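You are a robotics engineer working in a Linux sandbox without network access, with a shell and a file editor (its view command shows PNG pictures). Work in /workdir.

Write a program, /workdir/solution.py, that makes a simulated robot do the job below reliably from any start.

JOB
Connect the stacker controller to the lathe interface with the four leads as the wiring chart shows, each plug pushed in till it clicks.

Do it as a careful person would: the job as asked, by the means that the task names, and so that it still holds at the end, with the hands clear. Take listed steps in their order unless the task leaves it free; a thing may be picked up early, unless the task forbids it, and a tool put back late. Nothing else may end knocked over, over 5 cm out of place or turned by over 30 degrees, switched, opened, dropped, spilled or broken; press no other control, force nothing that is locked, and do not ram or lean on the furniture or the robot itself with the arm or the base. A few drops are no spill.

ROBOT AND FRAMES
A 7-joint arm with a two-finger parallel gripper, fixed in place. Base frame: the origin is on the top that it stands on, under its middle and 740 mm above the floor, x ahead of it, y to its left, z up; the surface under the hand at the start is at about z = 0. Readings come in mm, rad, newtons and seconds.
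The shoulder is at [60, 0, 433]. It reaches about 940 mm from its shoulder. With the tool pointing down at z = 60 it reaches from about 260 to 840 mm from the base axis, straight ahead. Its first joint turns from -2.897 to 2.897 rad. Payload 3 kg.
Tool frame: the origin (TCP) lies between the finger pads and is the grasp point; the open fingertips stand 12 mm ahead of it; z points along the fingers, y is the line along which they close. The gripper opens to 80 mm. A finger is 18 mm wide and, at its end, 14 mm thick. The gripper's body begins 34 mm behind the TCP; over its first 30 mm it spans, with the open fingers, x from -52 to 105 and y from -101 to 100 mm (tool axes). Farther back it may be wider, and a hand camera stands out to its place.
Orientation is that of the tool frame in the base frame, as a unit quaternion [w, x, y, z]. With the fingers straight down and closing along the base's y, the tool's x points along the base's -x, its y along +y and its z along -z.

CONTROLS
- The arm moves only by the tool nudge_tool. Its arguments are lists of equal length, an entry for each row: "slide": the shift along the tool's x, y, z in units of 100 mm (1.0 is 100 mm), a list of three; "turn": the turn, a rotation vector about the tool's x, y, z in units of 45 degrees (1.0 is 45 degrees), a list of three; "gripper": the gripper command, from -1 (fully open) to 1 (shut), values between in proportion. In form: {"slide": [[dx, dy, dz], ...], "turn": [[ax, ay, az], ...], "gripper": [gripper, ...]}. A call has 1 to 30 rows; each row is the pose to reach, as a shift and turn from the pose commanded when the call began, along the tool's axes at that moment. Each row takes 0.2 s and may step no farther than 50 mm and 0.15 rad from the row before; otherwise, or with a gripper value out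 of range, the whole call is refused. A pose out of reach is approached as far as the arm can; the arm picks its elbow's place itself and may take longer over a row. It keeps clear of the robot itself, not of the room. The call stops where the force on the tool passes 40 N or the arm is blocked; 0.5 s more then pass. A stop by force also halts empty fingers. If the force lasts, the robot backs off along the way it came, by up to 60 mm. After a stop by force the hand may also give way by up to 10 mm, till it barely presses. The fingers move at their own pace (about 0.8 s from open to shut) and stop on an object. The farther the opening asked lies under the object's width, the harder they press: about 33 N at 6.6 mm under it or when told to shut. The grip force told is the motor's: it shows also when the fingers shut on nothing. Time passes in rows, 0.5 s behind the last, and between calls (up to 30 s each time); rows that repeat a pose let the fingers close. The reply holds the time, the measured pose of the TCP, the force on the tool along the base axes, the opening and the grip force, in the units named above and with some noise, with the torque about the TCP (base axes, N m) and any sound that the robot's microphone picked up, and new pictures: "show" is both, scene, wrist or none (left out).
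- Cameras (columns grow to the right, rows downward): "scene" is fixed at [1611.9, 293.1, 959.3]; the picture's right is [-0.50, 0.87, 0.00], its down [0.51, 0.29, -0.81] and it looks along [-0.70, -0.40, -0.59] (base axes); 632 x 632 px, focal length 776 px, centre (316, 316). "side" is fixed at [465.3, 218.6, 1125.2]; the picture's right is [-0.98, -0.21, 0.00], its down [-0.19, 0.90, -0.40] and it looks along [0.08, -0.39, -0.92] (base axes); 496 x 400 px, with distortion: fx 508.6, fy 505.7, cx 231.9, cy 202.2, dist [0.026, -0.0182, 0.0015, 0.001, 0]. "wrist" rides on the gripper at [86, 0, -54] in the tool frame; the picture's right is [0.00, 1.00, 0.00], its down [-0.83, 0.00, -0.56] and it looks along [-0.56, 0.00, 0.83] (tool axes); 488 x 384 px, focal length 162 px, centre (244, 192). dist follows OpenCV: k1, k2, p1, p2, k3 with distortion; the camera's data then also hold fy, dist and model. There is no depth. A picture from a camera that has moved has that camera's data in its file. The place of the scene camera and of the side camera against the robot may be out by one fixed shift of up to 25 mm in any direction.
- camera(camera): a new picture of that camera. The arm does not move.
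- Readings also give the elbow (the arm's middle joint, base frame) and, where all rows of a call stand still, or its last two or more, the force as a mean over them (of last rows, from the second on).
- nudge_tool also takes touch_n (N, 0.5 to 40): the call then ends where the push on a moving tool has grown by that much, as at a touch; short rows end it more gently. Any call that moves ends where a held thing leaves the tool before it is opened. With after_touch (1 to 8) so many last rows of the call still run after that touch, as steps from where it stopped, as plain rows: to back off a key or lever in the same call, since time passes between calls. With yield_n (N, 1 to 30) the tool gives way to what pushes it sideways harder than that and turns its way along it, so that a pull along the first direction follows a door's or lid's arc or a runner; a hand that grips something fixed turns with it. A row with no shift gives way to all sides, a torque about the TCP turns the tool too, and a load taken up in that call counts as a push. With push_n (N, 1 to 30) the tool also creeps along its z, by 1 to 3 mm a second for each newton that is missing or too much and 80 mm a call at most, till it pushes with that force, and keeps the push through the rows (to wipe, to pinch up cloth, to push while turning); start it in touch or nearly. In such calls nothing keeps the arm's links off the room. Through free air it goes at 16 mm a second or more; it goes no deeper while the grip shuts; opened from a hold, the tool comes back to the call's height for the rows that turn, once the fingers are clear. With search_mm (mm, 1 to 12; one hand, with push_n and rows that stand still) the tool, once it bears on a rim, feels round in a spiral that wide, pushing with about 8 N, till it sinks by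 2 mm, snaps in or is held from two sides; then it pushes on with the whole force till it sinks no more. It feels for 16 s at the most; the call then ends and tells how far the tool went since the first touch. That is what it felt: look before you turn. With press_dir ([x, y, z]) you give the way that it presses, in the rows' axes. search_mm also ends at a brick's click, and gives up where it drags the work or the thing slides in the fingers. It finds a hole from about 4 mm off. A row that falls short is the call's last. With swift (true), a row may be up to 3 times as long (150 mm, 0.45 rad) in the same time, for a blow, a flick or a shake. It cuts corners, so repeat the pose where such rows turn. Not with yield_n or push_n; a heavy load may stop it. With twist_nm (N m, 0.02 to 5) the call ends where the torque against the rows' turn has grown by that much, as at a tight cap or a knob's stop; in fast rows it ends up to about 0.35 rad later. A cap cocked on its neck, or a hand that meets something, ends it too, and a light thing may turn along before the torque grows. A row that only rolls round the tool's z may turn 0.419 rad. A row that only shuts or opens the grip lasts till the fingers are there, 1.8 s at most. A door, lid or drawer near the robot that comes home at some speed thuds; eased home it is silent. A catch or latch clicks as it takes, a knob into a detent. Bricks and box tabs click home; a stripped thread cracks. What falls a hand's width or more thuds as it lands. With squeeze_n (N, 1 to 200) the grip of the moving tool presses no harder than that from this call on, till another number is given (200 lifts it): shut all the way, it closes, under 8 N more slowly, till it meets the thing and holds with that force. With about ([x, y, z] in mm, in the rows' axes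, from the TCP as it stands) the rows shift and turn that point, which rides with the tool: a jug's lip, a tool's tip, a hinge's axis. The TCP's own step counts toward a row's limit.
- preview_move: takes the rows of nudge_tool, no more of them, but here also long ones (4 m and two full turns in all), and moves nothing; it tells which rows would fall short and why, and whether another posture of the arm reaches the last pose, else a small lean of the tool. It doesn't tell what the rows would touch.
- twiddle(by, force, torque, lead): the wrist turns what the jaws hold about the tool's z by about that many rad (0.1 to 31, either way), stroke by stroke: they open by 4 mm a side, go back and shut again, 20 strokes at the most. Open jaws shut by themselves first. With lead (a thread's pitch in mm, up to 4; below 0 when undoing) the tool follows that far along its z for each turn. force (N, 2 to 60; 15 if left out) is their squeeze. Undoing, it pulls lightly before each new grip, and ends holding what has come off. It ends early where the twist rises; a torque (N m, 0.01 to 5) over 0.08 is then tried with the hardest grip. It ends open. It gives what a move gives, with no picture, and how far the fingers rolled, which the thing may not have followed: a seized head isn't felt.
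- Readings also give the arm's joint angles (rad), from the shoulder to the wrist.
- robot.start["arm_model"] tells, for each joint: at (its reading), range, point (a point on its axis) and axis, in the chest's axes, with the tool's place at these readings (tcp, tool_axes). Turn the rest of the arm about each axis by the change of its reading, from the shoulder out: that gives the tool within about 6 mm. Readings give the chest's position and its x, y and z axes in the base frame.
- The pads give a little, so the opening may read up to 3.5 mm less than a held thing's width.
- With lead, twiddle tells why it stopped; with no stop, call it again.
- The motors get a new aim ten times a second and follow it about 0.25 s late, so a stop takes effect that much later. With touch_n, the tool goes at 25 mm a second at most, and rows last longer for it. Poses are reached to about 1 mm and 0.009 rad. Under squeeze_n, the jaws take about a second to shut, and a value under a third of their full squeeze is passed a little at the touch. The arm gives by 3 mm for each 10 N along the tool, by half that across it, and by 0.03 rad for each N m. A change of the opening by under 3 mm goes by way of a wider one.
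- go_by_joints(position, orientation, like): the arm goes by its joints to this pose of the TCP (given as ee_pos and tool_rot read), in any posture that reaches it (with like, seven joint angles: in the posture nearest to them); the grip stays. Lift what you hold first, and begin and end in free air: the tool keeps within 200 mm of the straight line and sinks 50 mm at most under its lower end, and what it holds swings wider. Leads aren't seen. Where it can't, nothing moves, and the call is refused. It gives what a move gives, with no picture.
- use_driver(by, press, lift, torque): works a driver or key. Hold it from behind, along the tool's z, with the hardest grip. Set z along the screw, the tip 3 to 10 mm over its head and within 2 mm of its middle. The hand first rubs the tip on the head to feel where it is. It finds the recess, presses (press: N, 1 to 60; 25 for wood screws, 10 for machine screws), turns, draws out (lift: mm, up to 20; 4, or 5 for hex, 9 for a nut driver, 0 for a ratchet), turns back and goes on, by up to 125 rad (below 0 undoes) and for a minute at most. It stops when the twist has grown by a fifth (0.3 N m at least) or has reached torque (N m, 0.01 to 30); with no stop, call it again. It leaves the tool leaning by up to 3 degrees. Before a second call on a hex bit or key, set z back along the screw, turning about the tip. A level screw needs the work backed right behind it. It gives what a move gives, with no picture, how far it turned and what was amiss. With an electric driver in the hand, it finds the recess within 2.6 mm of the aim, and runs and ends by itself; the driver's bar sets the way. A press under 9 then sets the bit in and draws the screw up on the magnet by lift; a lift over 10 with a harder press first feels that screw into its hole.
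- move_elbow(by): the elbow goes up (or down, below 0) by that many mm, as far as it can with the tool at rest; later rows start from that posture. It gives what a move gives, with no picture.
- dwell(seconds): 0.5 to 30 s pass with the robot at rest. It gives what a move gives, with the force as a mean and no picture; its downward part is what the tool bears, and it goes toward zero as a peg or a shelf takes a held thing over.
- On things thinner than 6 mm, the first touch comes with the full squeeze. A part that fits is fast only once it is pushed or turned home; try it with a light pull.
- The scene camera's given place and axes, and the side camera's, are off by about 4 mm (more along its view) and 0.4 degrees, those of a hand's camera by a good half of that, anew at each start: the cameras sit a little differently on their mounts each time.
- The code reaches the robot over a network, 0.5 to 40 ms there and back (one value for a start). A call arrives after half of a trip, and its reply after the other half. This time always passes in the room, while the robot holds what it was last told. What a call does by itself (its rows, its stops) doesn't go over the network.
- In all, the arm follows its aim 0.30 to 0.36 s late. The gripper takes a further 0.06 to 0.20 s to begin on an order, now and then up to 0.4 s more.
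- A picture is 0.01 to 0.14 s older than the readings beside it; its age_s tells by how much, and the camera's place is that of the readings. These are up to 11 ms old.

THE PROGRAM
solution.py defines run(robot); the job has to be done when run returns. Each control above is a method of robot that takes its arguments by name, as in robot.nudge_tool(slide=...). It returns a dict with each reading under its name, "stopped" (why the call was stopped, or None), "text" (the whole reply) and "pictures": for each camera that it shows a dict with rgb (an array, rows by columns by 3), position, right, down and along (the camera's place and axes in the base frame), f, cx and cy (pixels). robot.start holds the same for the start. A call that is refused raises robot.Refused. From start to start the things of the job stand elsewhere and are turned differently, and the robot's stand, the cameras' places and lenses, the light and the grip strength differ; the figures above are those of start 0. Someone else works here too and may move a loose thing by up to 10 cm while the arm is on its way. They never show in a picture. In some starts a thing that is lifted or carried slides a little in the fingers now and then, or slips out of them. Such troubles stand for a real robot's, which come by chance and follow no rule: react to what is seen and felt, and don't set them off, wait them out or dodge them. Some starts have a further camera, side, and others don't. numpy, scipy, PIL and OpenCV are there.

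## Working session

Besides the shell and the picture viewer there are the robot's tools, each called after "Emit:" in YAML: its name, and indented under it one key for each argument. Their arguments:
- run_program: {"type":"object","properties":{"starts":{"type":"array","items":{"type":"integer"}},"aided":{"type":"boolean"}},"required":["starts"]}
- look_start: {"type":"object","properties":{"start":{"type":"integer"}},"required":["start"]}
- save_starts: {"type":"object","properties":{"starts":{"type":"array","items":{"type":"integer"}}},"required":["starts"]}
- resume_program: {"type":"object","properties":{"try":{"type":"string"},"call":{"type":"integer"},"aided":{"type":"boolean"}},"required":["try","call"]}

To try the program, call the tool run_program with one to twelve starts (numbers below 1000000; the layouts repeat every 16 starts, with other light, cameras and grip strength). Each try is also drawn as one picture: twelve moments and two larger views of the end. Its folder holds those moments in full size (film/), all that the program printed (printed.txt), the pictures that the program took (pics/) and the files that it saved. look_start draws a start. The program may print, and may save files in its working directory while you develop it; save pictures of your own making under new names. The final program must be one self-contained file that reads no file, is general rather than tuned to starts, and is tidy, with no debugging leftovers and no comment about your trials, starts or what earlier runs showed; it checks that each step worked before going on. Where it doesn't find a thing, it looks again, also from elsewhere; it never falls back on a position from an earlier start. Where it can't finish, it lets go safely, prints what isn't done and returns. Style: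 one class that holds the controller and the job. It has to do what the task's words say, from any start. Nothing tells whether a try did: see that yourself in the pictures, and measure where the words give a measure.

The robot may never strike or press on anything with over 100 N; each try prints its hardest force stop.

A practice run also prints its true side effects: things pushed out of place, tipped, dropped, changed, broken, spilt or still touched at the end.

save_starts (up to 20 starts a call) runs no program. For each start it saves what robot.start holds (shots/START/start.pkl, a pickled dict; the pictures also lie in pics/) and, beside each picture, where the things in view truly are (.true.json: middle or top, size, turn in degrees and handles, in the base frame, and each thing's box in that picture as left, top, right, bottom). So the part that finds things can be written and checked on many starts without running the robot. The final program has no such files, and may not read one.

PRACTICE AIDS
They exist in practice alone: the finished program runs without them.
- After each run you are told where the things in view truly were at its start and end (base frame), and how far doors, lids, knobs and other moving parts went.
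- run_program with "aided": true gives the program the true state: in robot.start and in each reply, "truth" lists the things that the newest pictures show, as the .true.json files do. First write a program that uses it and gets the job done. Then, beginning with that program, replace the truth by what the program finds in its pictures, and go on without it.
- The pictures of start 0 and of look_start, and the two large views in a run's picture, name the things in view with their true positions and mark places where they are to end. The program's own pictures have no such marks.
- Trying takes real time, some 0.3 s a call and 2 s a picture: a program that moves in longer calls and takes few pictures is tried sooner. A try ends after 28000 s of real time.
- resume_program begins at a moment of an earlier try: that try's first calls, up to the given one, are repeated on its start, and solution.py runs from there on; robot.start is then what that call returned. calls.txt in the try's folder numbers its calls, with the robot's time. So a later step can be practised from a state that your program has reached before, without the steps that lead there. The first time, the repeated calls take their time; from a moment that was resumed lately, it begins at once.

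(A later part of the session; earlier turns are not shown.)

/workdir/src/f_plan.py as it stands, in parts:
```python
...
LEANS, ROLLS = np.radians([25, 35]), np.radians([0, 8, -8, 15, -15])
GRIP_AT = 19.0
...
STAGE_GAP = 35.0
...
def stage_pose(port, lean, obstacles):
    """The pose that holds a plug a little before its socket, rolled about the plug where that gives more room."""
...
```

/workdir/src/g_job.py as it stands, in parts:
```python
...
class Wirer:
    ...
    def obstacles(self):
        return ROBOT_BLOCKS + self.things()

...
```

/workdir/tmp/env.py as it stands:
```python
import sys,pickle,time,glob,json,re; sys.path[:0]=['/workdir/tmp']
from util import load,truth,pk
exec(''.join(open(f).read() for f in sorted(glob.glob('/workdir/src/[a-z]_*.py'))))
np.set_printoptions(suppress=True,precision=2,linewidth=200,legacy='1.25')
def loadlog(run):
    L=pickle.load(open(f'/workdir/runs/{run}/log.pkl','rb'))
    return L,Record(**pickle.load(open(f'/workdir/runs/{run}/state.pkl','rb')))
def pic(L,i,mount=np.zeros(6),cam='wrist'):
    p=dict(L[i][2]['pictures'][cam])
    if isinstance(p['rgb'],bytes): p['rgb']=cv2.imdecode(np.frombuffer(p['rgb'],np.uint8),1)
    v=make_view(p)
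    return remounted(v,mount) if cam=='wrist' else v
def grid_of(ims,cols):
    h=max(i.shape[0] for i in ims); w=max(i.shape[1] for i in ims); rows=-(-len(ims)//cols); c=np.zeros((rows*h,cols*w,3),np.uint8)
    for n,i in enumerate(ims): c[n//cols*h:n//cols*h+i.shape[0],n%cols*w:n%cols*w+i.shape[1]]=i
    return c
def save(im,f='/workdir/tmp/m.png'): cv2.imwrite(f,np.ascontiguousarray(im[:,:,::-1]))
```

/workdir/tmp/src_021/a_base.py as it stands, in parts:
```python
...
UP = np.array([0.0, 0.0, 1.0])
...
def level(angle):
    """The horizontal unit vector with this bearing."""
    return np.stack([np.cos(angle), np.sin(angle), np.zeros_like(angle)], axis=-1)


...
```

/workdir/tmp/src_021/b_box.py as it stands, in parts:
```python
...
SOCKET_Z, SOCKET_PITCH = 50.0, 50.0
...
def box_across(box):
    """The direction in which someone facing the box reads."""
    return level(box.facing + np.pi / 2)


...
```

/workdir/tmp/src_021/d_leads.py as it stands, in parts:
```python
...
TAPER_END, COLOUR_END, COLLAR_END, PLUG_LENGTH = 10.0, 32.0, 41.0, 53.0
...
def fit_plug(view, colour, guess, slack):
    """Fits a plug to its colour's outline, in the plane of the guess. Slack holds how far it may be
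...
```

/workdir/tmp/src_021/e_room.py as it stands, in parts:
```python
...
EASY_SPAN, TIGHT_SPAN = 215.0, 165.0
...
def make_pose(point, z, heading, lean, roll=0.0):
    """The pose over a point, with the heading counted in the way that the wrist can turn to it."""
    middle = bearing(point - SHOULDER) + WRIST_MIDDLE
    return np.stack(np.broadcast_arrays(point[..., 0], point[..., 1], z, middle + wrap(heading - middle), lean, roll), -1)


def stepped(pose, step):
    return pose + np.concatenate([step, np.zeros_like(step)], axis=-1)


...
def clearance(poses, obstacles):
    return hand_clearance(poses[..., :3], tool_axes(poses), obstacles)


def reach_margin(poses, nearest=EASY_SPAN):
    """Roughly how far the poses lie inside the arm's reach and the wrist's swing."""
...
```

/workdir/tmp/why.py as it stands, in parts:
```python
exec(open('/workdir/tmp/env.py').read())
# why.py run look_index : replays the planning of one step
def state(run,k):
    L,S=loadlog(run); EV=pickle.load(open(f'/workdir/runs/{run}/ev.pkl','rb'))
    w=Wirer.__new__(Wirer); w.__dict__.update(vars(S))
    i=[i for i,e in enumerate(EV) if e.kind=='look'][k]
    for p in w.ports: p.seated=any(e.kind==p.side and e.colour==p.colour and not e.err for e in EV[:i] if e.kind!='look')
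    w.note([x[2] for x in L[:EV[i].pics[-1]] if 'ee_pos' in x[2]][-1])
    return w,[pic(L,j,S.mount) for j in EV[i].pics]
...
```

```bash
cd /workdir && grep -n "#31[0-9] \|#32[0-2] " runs/023_start25/log.txt | sed 's/j \[.*\]//' | cut -c1-170; cat > tmp/t1.py <<'E'
exec(open('/workdir/tmp/why.py').read().split("if __name__")[0])
L,S=loadlog('023_start25')
idx=[i for i in range(255,335) if L[i][0]=='camera']; print(idx)
save(grid_of([pic(L,i).rgb for i in (255,260,idx[6],idx[7],idx[-3],idx[-2])],3))
w,views=state('023_start23',4); obs=w.obstacles(); port=[p for p in w.ports if p.colour=='blue' and p.side=='lathe'][0]
for lean in LEANS:
    place = port.hole + (STAGE_GAP + PLUG_LENGTH - GRIP_AT) * level(port.facing)
    rise = np.cos(ROLLS[:, None]) * UP - np.sin(ROLLS[:, None]) * box_across(port)
    st = stepped(make_pose(place, SOCKET_Z, port.facing + np.pi, lean, ROLLS), 9 * rise)
    home=stepped(st,-47*level(port.facing))
    print(np.degrees(ROLLS)); print(clearance(st,obs),reach_margin(st,TIGHT_SPAN)); print([clearance(home,[o]).round() for o in obs], np.degrees(stage_pose(port,lean,obs)[5]))
E
python3 tmp/t1.py
```

```text
477:   #310 nudge 7  t 862.5 [339.9, -312.9, 58.2] F [0.8, 26.8, 2.2] w 13.9   
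479:   #311 nudge 3 {'push_n': 9, 'search_mm': 5, 'press_dir': [0.9054493609104863, 0.0007221269297272201, 0.4244536881209645]} t 871.4 [340.0, -318.9, 53.6] F [-0.2, 1.4
481:   #312 nudge 7  t 873.5 [339.0, -309.8, 52.8] F [-0.5, 0.5, -1.0] w 13.6   
486:   #313 nudge 7  t 875.6 [339.6, -284.6, 53.5] F [0.9, -0.3, 0.0] w 13.6   
487:   #314 nudge 16 {'touch_n': 5.0} t 886.8 [449.9, -156.7, 47.3] F [-0.4, -0.3, -0.3] w 13.0   
488:   #315 nudge 7 {'touch_n': 3} t 888.9 [451.0, -156.4, 21.9] F [-0.3, 0.3, 0.3] w 13.0   
489:   #316 nudge 3  t 895.0 [450.5, -156.0, 21.9] F [0.5, 0.1, 0.0] w 22.3   
490:   #317 nudge 6  t 896.9 [466.3, -142.8, 66.6] F [0.2, -0.1, -0.8] w 22.2   
492:   #318 nudge 12  t 900.0 [580.4, -39.9, 215.0] F [1.0, 0.9, 0.3] w 21.8  thud 
493:   #319 camera pic 319
494:   #320 nudge 8  t 902.4 [421.0, -85.8, 217.4] F [-0.6, -0.2, 0.5] w 21.8   
495:   #321 camera pic 321
496:   #322 nudge 5  t 905.1 [452.0, -59.6, 158.9] F [0.4, 0.6, 0.0] w 21.8   
[255, 260, 281, 283, 285, 287, 294, 319, 321, 323, 325, 332]
[  0.   8.  -8.  15. -15.]
[  0.71   7.91 -27.88   7.93 -48.9 ] [44.65 43.48 53.63 48.96 67.07]
[array([27., 34., 22., 36., 18.]), array([24., 49.,  4., 73., -7.]), array([218., 232., 207., 248., 201.]), array([9., 8., 8., 8., 8.]), array([131., 124., 141., 115., 150.]), array([402., 392., 412., 386., 423.]), array([312., 306., 318., 295., 325.]), array([24., 13., 36.,  0., 46.]), array([262., 256., 268., 247., 275.])] 8.0
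[  0.   8.  -8.  15. -15.]
[ -3.9    2.68 -26.13   5.49 -46.28] [43.34 43.9  47.55 49.36 51.93]
[array([13., 21.,  5., 28.,  0.]), array([  5.,  30., -18.,  53., -34.]), array([187., 201., 176., 216., 169.]), array([8., 8., 8., 8., 8.]), array([132., 125., 142., 119., 150.]), array([404., 395., 416., 388., 426.]), array([312., 306., 316., 295., 322.]), array([20.,  9., 30., -0., 40.]), array([262., 256., 266., 247., 272.])] 14.999999999999998
```

View /workdir/tmp/m.png

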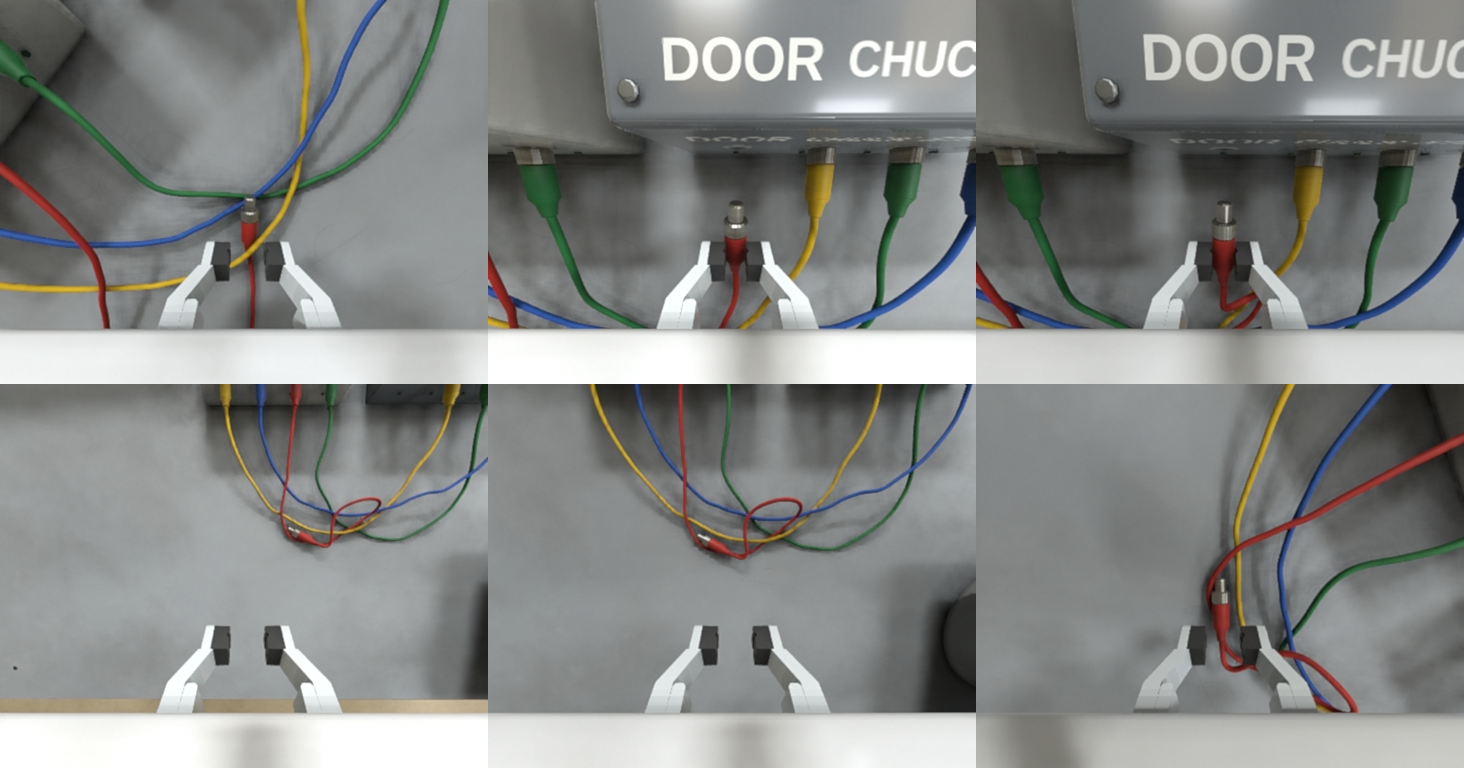

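```bash
cd /workdir && cat > tmp/t1.py <<'E'
exec(open('/workdir/tmp/env.py').read())
ims=[]
for r in sorted(glob.glob('/workdir/runs/02[23]_*')):
    run=r.split('/')[-1]; L,S=loadlog(run); t=open(r+'/log.txt').read()
    for m in re.finditer(r'pic (\d+)\n= fit_plug[^\n]*\n  HELD tip \[([^\]]*)\] rear \[([^\]]*)\]\n(.*?)(> see_leads|> check_seats)',t,re.S):
        z=float(m[3].split(',')[2]); s=m[4].count('search_mm'); bad='! plan' in m[4]
        if z<-12 or s or len(ims)<1:
            print(run,m[1],m[2],'|',m[3],'searches',s,'BAD' if bad else '')
            im=cv2.resize(pic(L,int(m[1])).rgb[185:305,214:274],None,fx=3,fy=3,interpolation=cv2.INTER_CUBIC)
            cv2.putText(im,f'{run[9:]}:{m[1]} z{z:.0f} s{s}',(2,12),0,.45,(255,255,0) if not bad else (255,0,255),1); ims.append(im)
save(grid_of(ims,8))
E
python3 tmp/t1.py
```

```text
022_start9 17 34.53, -0.01, -14.24 | -18.47, 0.01, -14.33 searches 0 
023_start16 158 34.09, 0.11, -9.69 | -18.91, 0.08, -9.71 searches 1 
023_start17 139 33.51, 0.05, -13.01 | -19.49, 0.04, -12.68 searches 0 
023_start18 85 31.58, 0.09, -13.53 | -21.42, 0.05, -13.48 searches 1 
023_start18 108 33.78, 0.05, -9.51 | -19.22, 0.02, -9.81 searches 1 
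023_start18 178 33.33, 0.01, -13.95 | -19.67, -0.01, -13.87 searches 1 
023_start20 152 32.85, -0.13, -12.78 | -20.15, -0.1, -12.98 searches 0 
023_start20 196 33.28, -0.11, -13.68 | -19.72, -0.08, -13.55 searches 0 
023_start21 226 34.4, -0.01, -13.85 | -18.6, -0.0, -13.46 searches 0 
023_start22 92 32.73, -0.13, -13.54 | -20.27, -0.09, -13.8 searches 1 
023_start23 78 35.52, 0.03, -13.17 | -17.48, 0.01, -13.36 searches 0 
023_start25 128 33.57, 0.03, -13.05 | -19.43, -0.0, -12.82 searches 1 
023_start25 152 32.48, 0.02, -10.17 | -20.51, -0.01, -9.89 searches 1 
023_start25 260 34.16, 0.05, -13.67 | -18.84, 0.0, -14.18 searches 3 BAD
023_start25 294 32.52, 0.08, -14.52 | -20.48, 0.12, -14.32 searches 3 BAD
023_start25 332 33.44, 0.13, -13.62 | -19.56, 0.14, -14.07 searches 0 
023_start26 218 33.02, -0.1, -9.32 | -19.98, -0.09, -9.77 searches 1 
023_start27 50 33.67, 0.01, -9.91 | -19.33, -0.01, -9.58 searches 1 
023_start27 104 34.19, 0.01, -13.81 | -18.81, 0.01, -14.1 searches 0 
```

View /workdir/tmp/m.png

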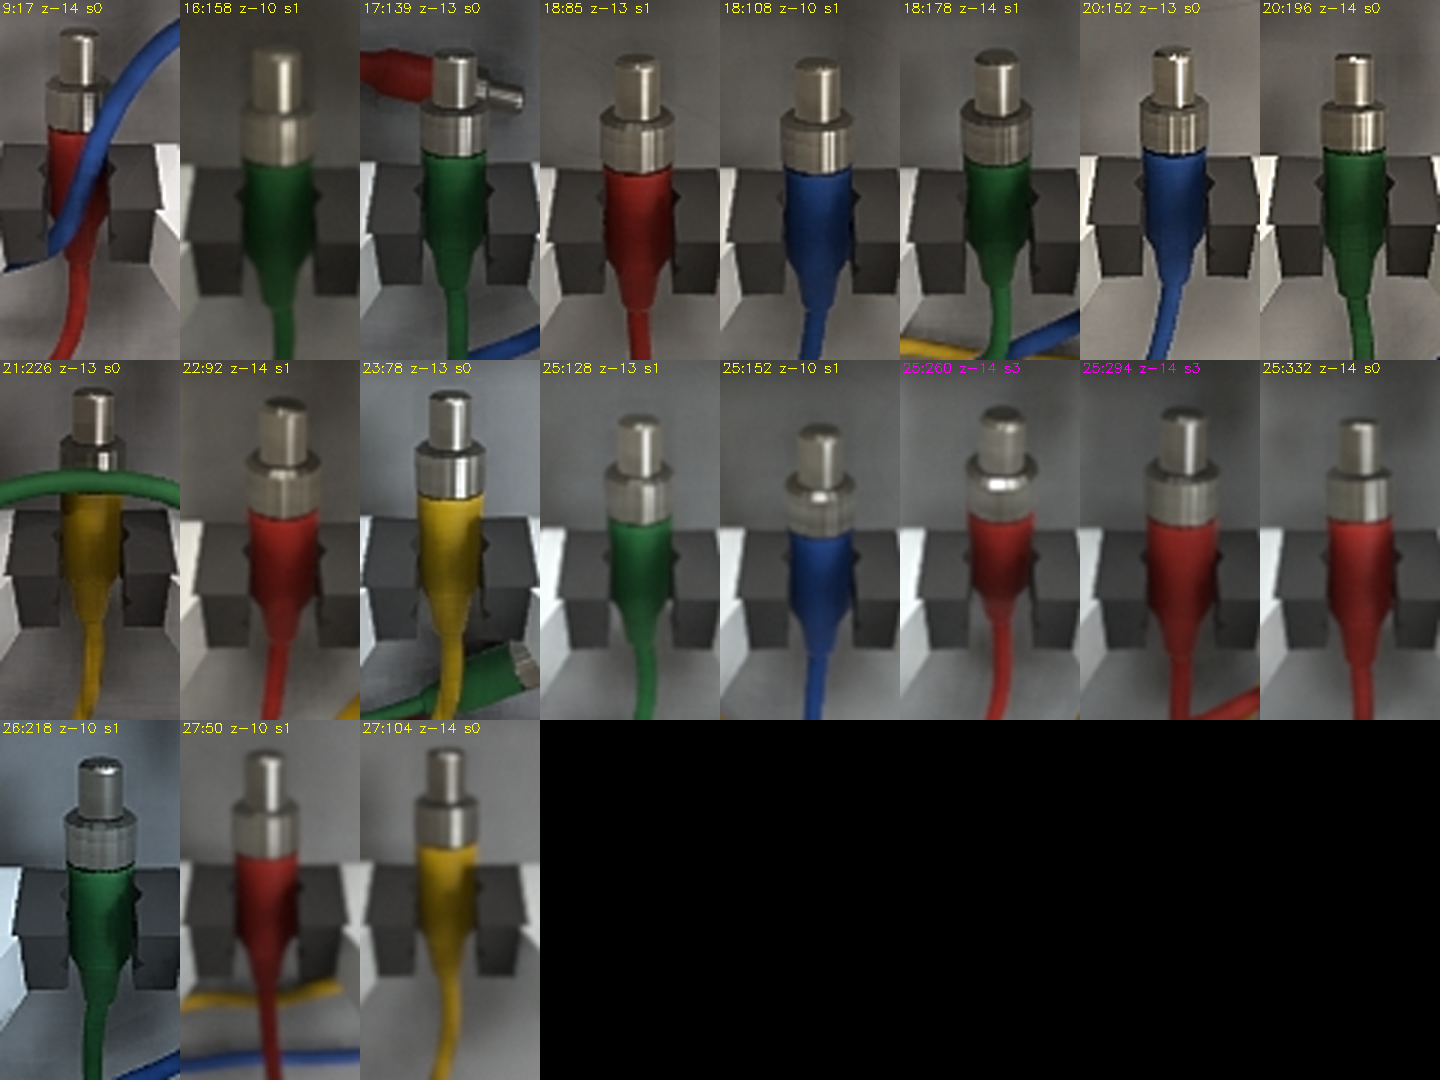

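```bash
cd /workdir && wc -l src/*.py && cat src/g_job.py
```

```text
  121 src/a_base.py
  126 src/b_box.py
   91 src/c_chart.py
  146 src/d_leads.py
  119 src/e_room.py
   69 src/e_sarm.py
  258 src/f_plan.py
  558 src/g_job.py
 1488 total


# ---------------------------------------------------------------- the robot and its job

NOSE_LENGTH = PLUG_LENGTH - COLLAR_END
PUSH_STIFFNESS, HOME_FORCE, SNAG_FORCE = 2.1, 18.0, 5.0
SEATED_GAP, LOOSE_GAP = 2.3, 3.2
FAST, CARRY, SLOW = 40.0, 28.0, 10.0
TRAVEL_HEIGHTS = (95.0, 140.0, 200.0, 300.0)
MOST_STEPS = 45


class Setback(Exception):
    """A step did not work out."""


class Wirer:
    def __init__(self, robot):
        self.robot = robot
        self.arm = arm_of(robot.start)
        self.mount = np.zeros(6)
        self.width = PLUG_JAWS
        self.boxes, self.chart, self.bench, self.ports = [], None, None, []
        self.held = self.taken_at = None
        self.tugged = False
        self.tried = {colour: [] for colour in COLOURS}
        self.note(robot.start)

    # ------------------------------------------------------------ moving

    def note(self, reply):
        """Takes the measured pose over from a reply."""
        self.reply = reply
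        self.tugged |= 'pop' in str(reply.get('heard'))
        if 'left the tool' in str(reply.get('stopped')):
            self.held = self.taken_at = None
        self.axes = Rotation.from_quat(np.roll(reply['tool_rot'], -1)).as_matrix()
        self.joints, place = np.array(reply['joint angles']), np.array(reply['ee_pos'])
        self.pose = make_pose(place, place[2], bearing(self.axes[:, 1]) + np.pi / 2,
                              np.arctan2(self.axes[2, 0], -self.axes[2, 2]), np.arcsin(self.axes[2, 1]))

    def as_rows(self, poses):
        turns = Rotation.from_matrix(self.axes.T @ tool_axes(poses)).as_rotvec()
        return {'slide': ((poses[:, :3] - self.pose[:3]) @ self.axes / 100).tolist(),
                'turn': (turns / (np.pi / 4)).tolist(), 'gripper': [1 - self.width / 40] * len(poses)}

    def follow(self, rows, hold=0, **options):
        """Runs the rows. Returns whether a touch ended them, where one was asked for."""
        rows = np.vstack([rows] + [rows[-1]] * hold)
        for part in np.array_split(rows, -(-len(rows) // 22)):
            self.note(self.robot.nudge_tool(**self.as_rows(part), **options))
            if self.reply['stopped'] and options:
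                return True
            if self.reply['stopped'] or 'out of reach' in self.reply['text']:
                raise Setback(f"the arm fell short: {self.reply['stopped'] or 'out of reach'}")
        return False

    def move(self, goal, step=SLOW, hold=0, **options):
        return self.follow(line(self.pose, goal, step), hold, **options)

    def stay(self, rows=3, **options):
        still = [[0.0, 0.0, 0.0]] * rows
        self.note(self.robot.nudge_tool(slide=still, turn=still, gripper=[1 - self.width / 40] * rows, **options))
        if self.reply['stopped'] and not options:
            raise Setback(f"the hand was stopped: {self.reply['stopped']}")

    def settle(self, goal):
        """Goes the last bit to the goal and corrects what is left."""
        for _ in range(3):
            self.move(goal, hold=1)
            if np.linalg.norm(self.pose[:3] - goal[:3]) < 0.7:
                return

    def set_jaws(self, width):
        self.width = width
        self.stay()
        return self.reply['opening']

    def things(self):
        """The boxes, the chart and the seated plugs as obstacles."""
        found = [upright_block(at_height(box.middle, 0), box.facing, BOX_DEPTH, BOX_WIDTH, BOX_HEIGHT)
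                 for box in self.boxes]
        if self.chart:
            right, up = chart_axes(self.chart.facing)
            corner = self.chart.foot + 8 * level(self.chart.facing) - (CHART_WIDTH / 2 + 15) * right
            found.append(block(corner, [right, up, np.cross(up, right)], [CHART_WIDTH + 30, CHART_LENGTH + 15, 180]))
        return found + [upright_block(at_height(port.hole, 0), port.facing, -50, 16, SOCKET_Z + 8)
                        for port in self.ports if port.seated]

    def obstacles(self):
        return ROBOT_BLOCKS + self.things()

    def routes(self, start, goal, step):
        """Ways from start to goal, up, across and down, that are clear of everything."""
        obstacles = self.obstacles()
        needed = min(clearance(np.array([start, goal]), obstacles).min() - 2, 8)
        for height in TRAVEL_HEIGHTS:
            for bulge in (0, 70):
                across = line(raised(start, height), raised(goal, height), step, bulge)
                rows = np.vstack([line(start, raised(start, height), step / 2), across,
                                  line(raised(goal, height), goal, step / 2)])
                if clearance(across, obstacles).min() > 15 and clearance(rows, obstacles).min() > needed:
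                    yield rows

    def suits(self, rows):
        """Whether the arm can follow the rows from its present posture."""
        now = ease_along(self.arm, self.joints, [self.pose], self.things())
        return ease_along(self.arm, self.joints, rows, self.things()) > np.clip(now - 0.02, 0, 0.07)

    def glide(self, goal, step=FAST, then=()):
        """Goes to the goal in rows if the arm's posture suits them and the rows that are to follow."""
        for rows in self.routes(self.pose, goal, step):
            if self.suits([*rows, *then]):
                self.follow(rows, hold=1)
                return True
        return False

    def way_up(self, height):
        """Rows that lift the hand to this height, if need be on a slant, or None."""
        obstacles = self.obstacles()
        needed = min(clearance(self.pose, obstacles) - 2, 8)
        for step in fan((80, 160)):
            rows = line(self.pose, raised(stepped(self.pose, step), height), FAST / 2)
            if clearance(rows, obstacles).min() > needed and self.suits(rows):
                return rows
        return None

    def swing(self, goal, then=()):
        """Goes over the goal by the joints, into a posture that suits the rows to follow, and down to it."""
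        obstacles = self.obstacles()
        for height, out in ((160, 0), (240, 0), (160, 90), (240, 90), (320, 120)):
            over = raised(stepped(goal, out * level(bearing(goal[:3] - SHOULDER))), height)
            descent = line(over, goal, FAST / 2)
            if reach_margin(over) < -10 or clearance(descent, obstacles).min() < 2:
                continue
            posture, rise = best_posture(self.arm, np.array([over, *descent, *then]), self.things()), self.way_up(height)
            if posture is None or rise is None:
                continue
            joints = step_toward(self.arm, self.joints, rise[-1], 20)[0]
            path = [forward(self.arm, q) for q in np.linspace(joints, posture, 20)]
            if all(hand_clearance(at.place, at.axes, obstacles) > 25 and at.place[2] > height - 45 for at in path):
                self.follow(rise)
                turn = np.roll(Rotation.from_matrix(tool_axes(over)).as_quat(), 1)
                try:
                    reply = self.robot.go_by_joints(position=over[:3].tolist(), orientation=turn.tolist(), like=posture.tolist())
                except self.robot.Refused:
                    continue
                self.note(reply)
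                if reply['stopped']:
                    raise Setback(f"the arm was stopped: {reply['stopped']}")
                self.move(goal, FAST / 2, hold=1)
                return True
        return False

    def reach(self, goal, then=()):
        """Takes the empty hand to the goal. Returns False, and stays, where there is no clear way."""
        if reach_margin(goal, TIGHT_SPAN) < -10 or clearance(goal, self.obstacles()) < 2:
            return False
        return self.glide(goal, FAST, then) or self.swing(goal, then)

    def travel(self, goals):
        """Takes the empty hand to the first of the goals that it can reach."""
        if not any(self.reach(goal) for goal in goals):
            raise Setback('no clear way to where the hand has to go')

    # ------------------------------------------------------------ looking

    def look(self):
        return remounted(make_view(self.robot.camera(camera='wrist')['pictures']['wrist']), self.mount)

    def look_down(self, point, z, heading, lean=34):
        """A picture of the table from over the point, or from as near there as the arm gets."""
        out = level(bearing(point - SHOULDER))
        span = (point - SHOULDER) @ out
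        point = point + (np.clip(span, 370, 700) - span) * out
        self.travel([make_pose(point + d * out, z, heading, np.radians(lean)) for d in (0, 40, -40, 80, -80, 130, -130)])
        return self.look()

    def find_leads_area(self, scene):
        area = find_work_area(scene)
        for azimuth in np.radians([0, 60, 120, -60, -120]):
            if not area:
                area = find_work_area(self.look_down(SHOULDER + 450 * level(azimuth), 340, azimuth - np.pi / 2))
        if not area:
            raise Setback('the leads were not found')
        return area

    def find_boxes(self, area, facing):
        """The two rows of sockets beside the leads, roughly."""
        views = []
        for z, out in ((200, 50), (150, -20)):
            for along in (-130, 180):
                point = area.middle + along * area.along + out * level(facing)
                views.append(self.look_down(point, z, facing + np.pi))
            rows = find_socket_rows(views, area.middle - 150 * level(facing), facing)
            if rows:
                return rows
        return []

    def measure_boxes(self):
        """Fits the boxes and the camera's mount to close pictures, and returns one of each box's face."""
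        views, faces = [], {}
        for aside in (0, 30, -30):
            for box in self.boxes:
                middle, out = box.middle + aside * box_across(box), level(box.facing)
                self.travel([make_pose(middle + 40 * out + d * box_across(box), z, box.facing, 0)
                             for z in (130, 160) for d in (0, -40, 40)])
                views.append(self.look())
            for i, box in reversed(list(enumerate(self.boxes))):
                middle, out = box.middle + aside * box_across(box), level(box.facing)
                self.travel([make_pose(middle + d * out, z, box.facing + np.pi + np.radians(turn), np.radians(lean))
                             for d, z, lean in ((130, 62, 50), (130, 90, 42), (105, 100, 34)) for turn in (0, 25, -25)])
                views.append(self.look())
                faces[i] = views[-1]
            fit = fit_boxes(views, self.boxes)
            if fit and fit.spread < 0.45:
                self.mount, self.boxes = fit.mount, fit.boxes
                return [remounted(faces[i], self.mount) for i in range(2)]
        raise Setback('the sockets could not be measured')

    def look_for_chart(self, turn):
        facing, middle = bearing(self.bench.out), self.bench.middle + 10 * turn * self.bench.along
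        if self.chart:
            facing, middle = self.chart.facing, self.chart.foot + 80 * chart_axes(self.chart.facing)[0]
        self.travel([make_pose(middle + d * level(facing + t), 170, facing + t + np.pi, np.radians(lean))
                     for lean in (60, 50) for d in (170, 230, 300) for t in np.radians([turn, turn + 20, turn + 40, turn - 30])])
        return self.look()

    def read_chart(self, scene, faces):
        """Lists the eight sockets with the colour that belongs in each."""
        labels = [socket_words(face, box) for face, box in zip(faces, self.boxes)]
        colours, likeness = np.zeros((4, 4)), np.zeros((2, 4, 4))
        sightings = [(scene, self.chart)] if self.chart else []
        for turn in (15, 45, -15):
            view = self.look_for_chart(turn)
            chart = find_chart(view, self.bench.middle, bearing(self.bench.out))
            if chart:
                self.chart = chart
                sightings.append((view, chart))
            for seen_in, seen in sightings:
                bars, words = chart_rows(seen_in, seen)
                colours += bars
                likeness += [[[word_likeness(word, label) for label in row] for word in words] for row in labels]
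            sightings = []
            lathe = int(np.argmax([scores.max(axis=1).sum() for scores in likeness]))
            (tints, tint_lead), (names, name_lead) = best_pairing(colours), best_pairing(likeness[lathe])
            if tint_lead > 0.5 and name_lead > 0.25:
                break
        if min(tint_lead, name_lead) < 0.1:
            raise Setback('the wiring chart could not be read')
        for row in range(4):
            for side, box, k in (('stacker', self.boxes[1 - lathe], row), ('lathe', self.boxes[lathe], names[row])):
                self.ports.append(Record(colour=list(COLOURS)[tints[row]], side=side, hole=sockets_of(box)[k],
                                         facing=box.facing, roll=0.0, seated=False, grip=None, pressed_again=False))

    def survey(self):
        scene = make_view(self.robot.start['pictures']['scene'])
        area = self.find_leads_area(scene)
        side = np.cross(UP, area.along)
        facing = bearing(side * np.sign(side @ (scene.place - area.middle)))
        self.chart = find_chart(scene, area.middle, facing)
        self.boxes = self.find_boxes(area, facing) or self.find_boxes(area, facing + np.pi)
        if not self.boxes:
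            raise Setback('the boxes were not found')
        self.boxes.sort(key=lambda box: np.linalg.norm(box.middle))
        faces = self.measure_boxes()
        near, far = (at_height(box.middle, 0) for box in self.boxes)
        self.bench = Record(middle=(near + far) / 2, along=unit(far - near),
                            out=unit(level(self.boxes[0].facing) + level(self.boxes[1].facing)))
        self.read_chart(scene, faces)

    def colour_maps(self, view, grid):
        """Each lead's colour on a grid over the table, without what stands on it."""
        shown = ~hidden(view.place, grid, self.things())
        return {colour: sample(view, image, grid) * shown for colour, image in colour_images(view.rgb).items()}

    def leads_in(self, views):
        """The leads that still have a free end, as these views show them."""
        bench, leads = self.bench, []
        grid = plane_grid(bench.middle + 220 * bench.out + PLUG_RADIUS * UP, bench.along,
                          np.cross(UP, bench.along), 1300, 680, MAP_STEP)
        maps = [self.colour_maps(view, grid) for view in views]
        tops = {colour: np.max([m[colour] for m in maps], axis=0) for colour in COLOURS}
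        nearest = np.argmin([np.linalg.norm(grid - view.place, axis=2) for view in views], axis=0)
        steepest = {colour: np.choose(nearest, [m[colour] for m in maps]) for colour in COLOURS}
        plugged = {port.colour for port in self.ports if port.seated}
        shown = {colour: steepest[colour] if colour in plugged else tops[colour] for colour in COLOURS}
        for colour in COLOURS:
            ports, seated = ([port for port in self.ports if port.colour == colour and port.seated == state]
                             for state in (False, True))
            if ports:
                plugs = distinct([plug for m in maps for plug in find_plugs(m[colour], grid)])
                others = set(COLOURS) - {colour}
                leads.append(Record(colour=colour, ports=ports, seated=seated, own=covered(tops, grid, {colour}, 0.25),
                                    others=covered(shown, grid, others), fixed=covered(shown, grid, others & plugged),
                                    ends=free_ends(tops[colour], grid, plugs, seated)))
        return leads

    def see_leads(self):
        """Looks the table over, and again from nearer where a plug does not show or lies among plugged leads."""
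        bench, heading = self.bench, bearing(-self.bench.out)
        places = [bench.middle + along * bench.along + 310 * bench.out for along in (-170, 180)]
        places.sort(key=lambda place: np.linalg.norm(place - self.pose[:3]))
        views = [self.look_down(place, 215, heading, 28) for place in places]
        leads = self.leads_in(views)
        unclear = [end.rear for lead in sorted(leads, key=lambda lead: not lead.seated) for end in lead.ends
                   if not end.seen or finger_gap(lead.fixed, plug_grasp(end, LEANS[0]), PLUG_JAWS) < 5]
        unclear += [bench.middle + 400 * bench.out for lead in leads if not lead.ends]
        for point in unclear[:2]:
            with suppress(Setback):
                views.append(self.look_down(point + 60 * bench.out, 160, heading, 28))
        return self.leads_in(views) if unclear else leads

    # ------------------------------------------------------------ handling a lead

    def aim(self, plan):
        """Looks from just over the planned grasp. Returns the corrected grasp, and the plug if it is one."""
        colour, spot, view, plug = plan.lead.colour, plan.spot, self.look(), None
        right = level(spot.heading - np.pi / 2)
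        grid = plane_grid(at_height(spot.point, spot.radius), right, level(spot.heading), 140, 140, MAP_STEP)
        tops = self.colour_maps(view, grid)
        if plan.port:
            near = [p for p in distinct(find_plugs(tops[colour], grid))
                    if np.linalg.norm(p.rear - plan.plug.rear) < 25 and p.axis @ plan.plug.axis > 0.8]
            plug = near and fit_plug(view, colour, near[0], (5, 5, 0.2))
            if not plug:
                raise Setback(f'the {colour} plug is not where it was seen')
            grasp = plug_grasp(plug, plan.grasp[4])
        else:
            profile = tops[colour][32:39, 25:46].mean(axis=0)
            if profile.max() < 0.25:
                raise Setback(f'the {colour} lead is not where it was seen')
            grasp = stepped(plan.grasp, MAP_STEP * (np.median(np.flatnonzero(profile > profile.max() / 2)) - 10) * right)
        gap = finger_gap(covered(tops, grid, set(COLOURS) - {colour}), grasp, plan.jaws)
        if clearance(grasp, self.obstacles()) < 1 or (gap < -1.5 and not plan.crowded):
            raise Setback(f'there is no room for the fingers at the {colour} lead')
        if plan.jaws == PLUG_JAWS:
            grasp[2] = max(grasp[2] + 0.8, table_grasp(grasp[:3], *grasp[3:5])[2] + 2 * CABLE_RADIUS * (gap < 0))
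        return grasp, plug

    def take(self, plan):
        """Lowers the fingers to the table and, unless they are to sweep the lead along, shuts them on it."""
        grasp, plug = self.aim(plan)
        self.width = plan.jaws
        self.settle(shifted(grasp, up=17))
        touched = self.move(grasp, step=3, hold=1, touch_n=3)
        if self.pose[2] > table_grasp(grasp[:3], *grasp[3:5])[2] + (5.6 if plan.jaws == PLUG_JAWS else 2):
            raise Setback('the fingers landed on something')
        if touched or self.pose[2] < grasp[2] - 0.4:
            self.move(shifted(self.pose, up=0.8), hold=1)
        least, most = (0.8, 5.5) if plan.spot.link else (10, 15)
        if plan.jaws and not least < self.set_jaws(0) < most:
            raise Setback(f'the fingers did not get hold of the {plan.lead.colour} lead')
        self.taken_at = self.pose
        if plug:
            rear, axis = (plug.rear - self.pose[:3]) @ self.axes, plug.axis @ self.axes
            self.held = Record(rear=rear * [1, 0, 1], axis=unit(axis * [1, 0, 1]))

    def carry(self, rows):
        """Takes the held lead along the rows. Where it catches on something, the hand goes back."""
        way = np.vstack([self.pose, rows])
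        if not self.follow(rows, hold=1, touch_n=SNAG_FORCE):
            return
        if self.taken_at is None:
            raise Setback('the lead slipped out of the fingers')
        self.tugged = True
        done = np.linalg.norm((way - self.pose) * np.repeat([1, 100], 3), axis=1).argmin()
        self.follow(through(self.pose, way[:max(done, 1)][::-1][:3], CARRY))
        raise Setback('the lead caught on something')

    def held_plug(self):
        if not self.held:
            raise Setback('the plug slipped out of the fingers')
        return Record(rear=self.pose[:3] + self.axes @ self.held.rear, axis=self.axes @ self.held.axis)

    def measure_held(self, colour):
        """Sees whether the plug has shifted in the fingers."""
        plug = fit_plug(self.look(), colour, self.held_plug(), (6, 0.05, 0.002))
        if not plug:
            raise Setback(f'the {colour} plug does not sit right in the fingers')
        self.held = Record(rear=(plug.rear - self.pose[:3]) @ self.axes, axis=plug.axis @ self.axes)

    def let_go(self):
        """Lays down what the hand holds where it is, and draws the open fingers back so that no loop stays on them."""
        if self.taken_at is not None:
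            with suppress(Setback):
                self.move(np.r_[self.pose[:2], self.taken_at[2] + 1, self.pose[3:]], step=4, touch_n=3)
        self.held = self.taken_at = None
        self.set_jaws(max(self.width, self.reply['opening'] + 9))
        if self.pose[2] < TRAVEL_HEIGHTS[0]:
            back = stepped(self.pose, -50 * self.axes[:, 2])
            self.move(back if clearance(back, self.obstacles()) > 3 else shifted(self.pose, up=40))
        self.width = PLUG_JAWS

    def depth_in(self, port):
        plug = self.held_plug()
        return (port.hole - plug.rear - PLUG_LENGTH * plug.axis) @ level(port.facing)

    def push(self, way):
        """Moves on by this much along the held plug. Returns whether it clicked."""
        self.move(stepped(self.pose, way * self.held_plug().axis), step=2, hold=2)
        return bool(self.reply.get('heard'))

    def push_force(self):
        return -np.dot(self.reply.get('mean force', self.reply['ft_force']), self.held_plug().axis)

    def enter(self, port):
        """Brings the plug's nose into the socket, feeling for the hole where it meets the rim."""
        for rise in (0, 6, -6):
            self.settle(pose_for_plug(self.held, port, -4, rise))
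            self.push(9)
            if self.depth_in(port) < 2:
                self.stay(push_n=9, search_mm=5, press_dir=self.held.axis.tolist())
            if self.depth_in(port) > 2:
                return
            self.push(-9)
        raise Setback(f'the {port.colour} plug did not enter its socket')

    def push_home(self, port):
        """Pushes the plug in till it clicks or is at its stop. Returns whether it did."""
        clicked = False
        for force in (HOME_FORCE, 1.5 * HOME_FORCE):
            if not clicked:
                clicked = self.push(NOSE_LENGTH - self.depth_in(port) + (force - self.push_force()) / PUSH_STIFFNESS)
        self.push(1 - self.push_force() / PUSH_STIFFNESS)
        return clicked or self.depth_in(port) > NOSE_LENGTH - 1.5

    def leave_plug(self):
        self.held = self.taken_at = None
        self.set_jaws(PLUG_JAWS)
        self.move(shifted(self.pose, ahead=-8, up=40))

    def carry_out(self, plan):
        self.take(plan)
        self.carry(through(self.pose, plan.stops, CARRY))
        if not plan.port:
            self.let_go()
            return
        port = plan.port
        port.roll = plan.stops[-1, 5]
        self.measure_held(port.colour)
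        if clearance(pose_for_plug(self.held, port, NOSE_LENGTH), self.obstacles()) < 2:
            raise Setback(f'the {port.colour} plug has slid too far in the fingers')
        self.enter(port)
        if not self.push_home(port):
            raise Setback(f'the {port.colour} plug did not click')
        port.seated, port.grip, port.pressed_again = True, self.held, False
        self.leave_plug()

    def press_again(self, port, gap):
        """Takes hold of a plug that stands this far out of its socket and pushes it home."""
        grasp = pose_for_plug(port.grip, port, NOSE_LENGTH - gap)
        above = shifted(grasp, ahead=-8, up=40)
        if not self.reach(above, then=through(above, [grasp, shifted(grasp, ahead=gap + NOSE_LENGTH)], SLOW)):
            raise Setback(f'the hand cannot get to the {port.colour} plug in its socket')
        self.settle(shifted(grasp, up=20))
        if self.move(grasp, step=4, hold=1, touch_n=4) or not 10 < self.set_jaws(0) < 15:
            raise Setback(f'the fingers did not get hold of the {port.colour} plug in its socket')
        self.held, port.pressed_again = port.grip, True
        self.push_home(port)
        self.leave_plug()

    def recover(self):
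        """Puts back what the hand still holds and rises."""
        if self.reply['opening'] < 0.8:
            self.held = self.taken_at = None
        with suppress(Setback):
            if self.taken_at is not None and np.linalg.norm(self.pose[:2] - self.taken_at[:2]) > 10:
                if self.held and any(self.depth_in(port) > -25 for port in self.ports):
                    self.move(shifted(self.pose, ahead=-25), step=4)
                ways = self.routes(self.pose, shifted(self.taken_at, up=25), CARRY)
                for rows in islice(filter(self.suits, ways), 1):
                    self.carry(rows)
        with suppress(Setback):
            self.let_go()

    # ------------------------------------------------------------ the job

    def gaps_at(self, box):
        """The box's ports that should hold a plug, each with how far it stands out, or None where none shows."""
        out = level(box.facing)
        ports = [port for port in self.ports if port.seated and np.linalg.norm(port.hole - box.middle) < BOX_WIDTH / 2]
        gaps = [None] * len(ports)
        for aside, z in ((0, 135), (45, 150), (-45, 150)):
            if None in gaps:
                view = self.look_down(box.middle + 110 * out + aside * box_across(box), z, box.facing + np.pi, 30)
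                gaps = [gap_at(view, port) if gap is None else gap for port, gap in zip(ports, gaps)]
        return zip(ports, gaps)

    def check_seats(self):
        """Looks at the plugs that were pushed home and sees to loose ones. Returns whether all were in order."""
        in_order = True
        for box in self.boxes:
            for port, gap in self.gaps_at(box):
                if gap is None:
                    port.seated = in_order = False
                elif gap > (LOOSE_GAP if port.pressed_again else SEATED_GAP):
                    self.press_again(port, gap)
                    in_order = False
        self.tugged = not in_order
        return in_order

    def step(self):
        """Looks at the leads and carries out the best plan that the arm can follow."""
        obstacles = self.obstacles()
        plans = [plan for lead in self.see_leads() for plan in plan_for(lead, self.tried[lead.colour], self.bench, obstacles)]
        for plan in sorted(plans, key=lambda plan: plan.cost):
            tried, above = self.tried[plan.lead.colour], shifted(plan.grasp, up=40)
            home = [shifted(plan.stops[-1], ahead=STAGE_GAP + 2 * NOSE_LENGTH)] if plan.port else []
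            plan.begun = self.reach(above, then=through(above, [plan.grasp, *plan.stops, *home], FAST))
            tried.append(plan)
            if plan.begun:
                self.carry_out(plan)
                if plan.port:
                    tried.clear()
                return
        raise Setback('none of the free plugs can be got hold of')

    def work(self):
        """Does the job. Returns whether every plug was seen to be home at the end."""
        self.survey()
        for _ in range(MOST_STEPS):
            try:
                if not (self.tugged or all(port.seated for port in self.ports)):
                    self.step()
                elif self.check_seats() and all(port.seated for port in self.ports):
                    return True
            except Setback as setback:
                print(f'Trying again: {setback}.')
                self.recover()
        return False

    def withdraw(self):
        """Lets go of anything still held and lifts the hand well clear."""
        with suppress(Setback, self.robot.Refused):
            self.let_go()
            rows = self.way_up(TRAVEL_HEIGHTS[2])
            if rows is not None:
                self.follow(rows)

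    def run(self):
        try:
            done = self.work()
        except Exception as trouble:
            print(f'Stopped: {trouble}.')
            done = False
        self.withdraw()
        missing = [f'the {port.colour} lead at the {port.side}' for port in self.ports if not port.seated]
        if done:
            print('All four leads are connected as the chart shows.')
        elif not self.ports:
            print('Not done: no lead is connected.')
        else:
            print(f"Not done: {', '.join(missing) or 'the last check that every plug is home'}.")


def run(robot):
    Wirer(robot).run()
```

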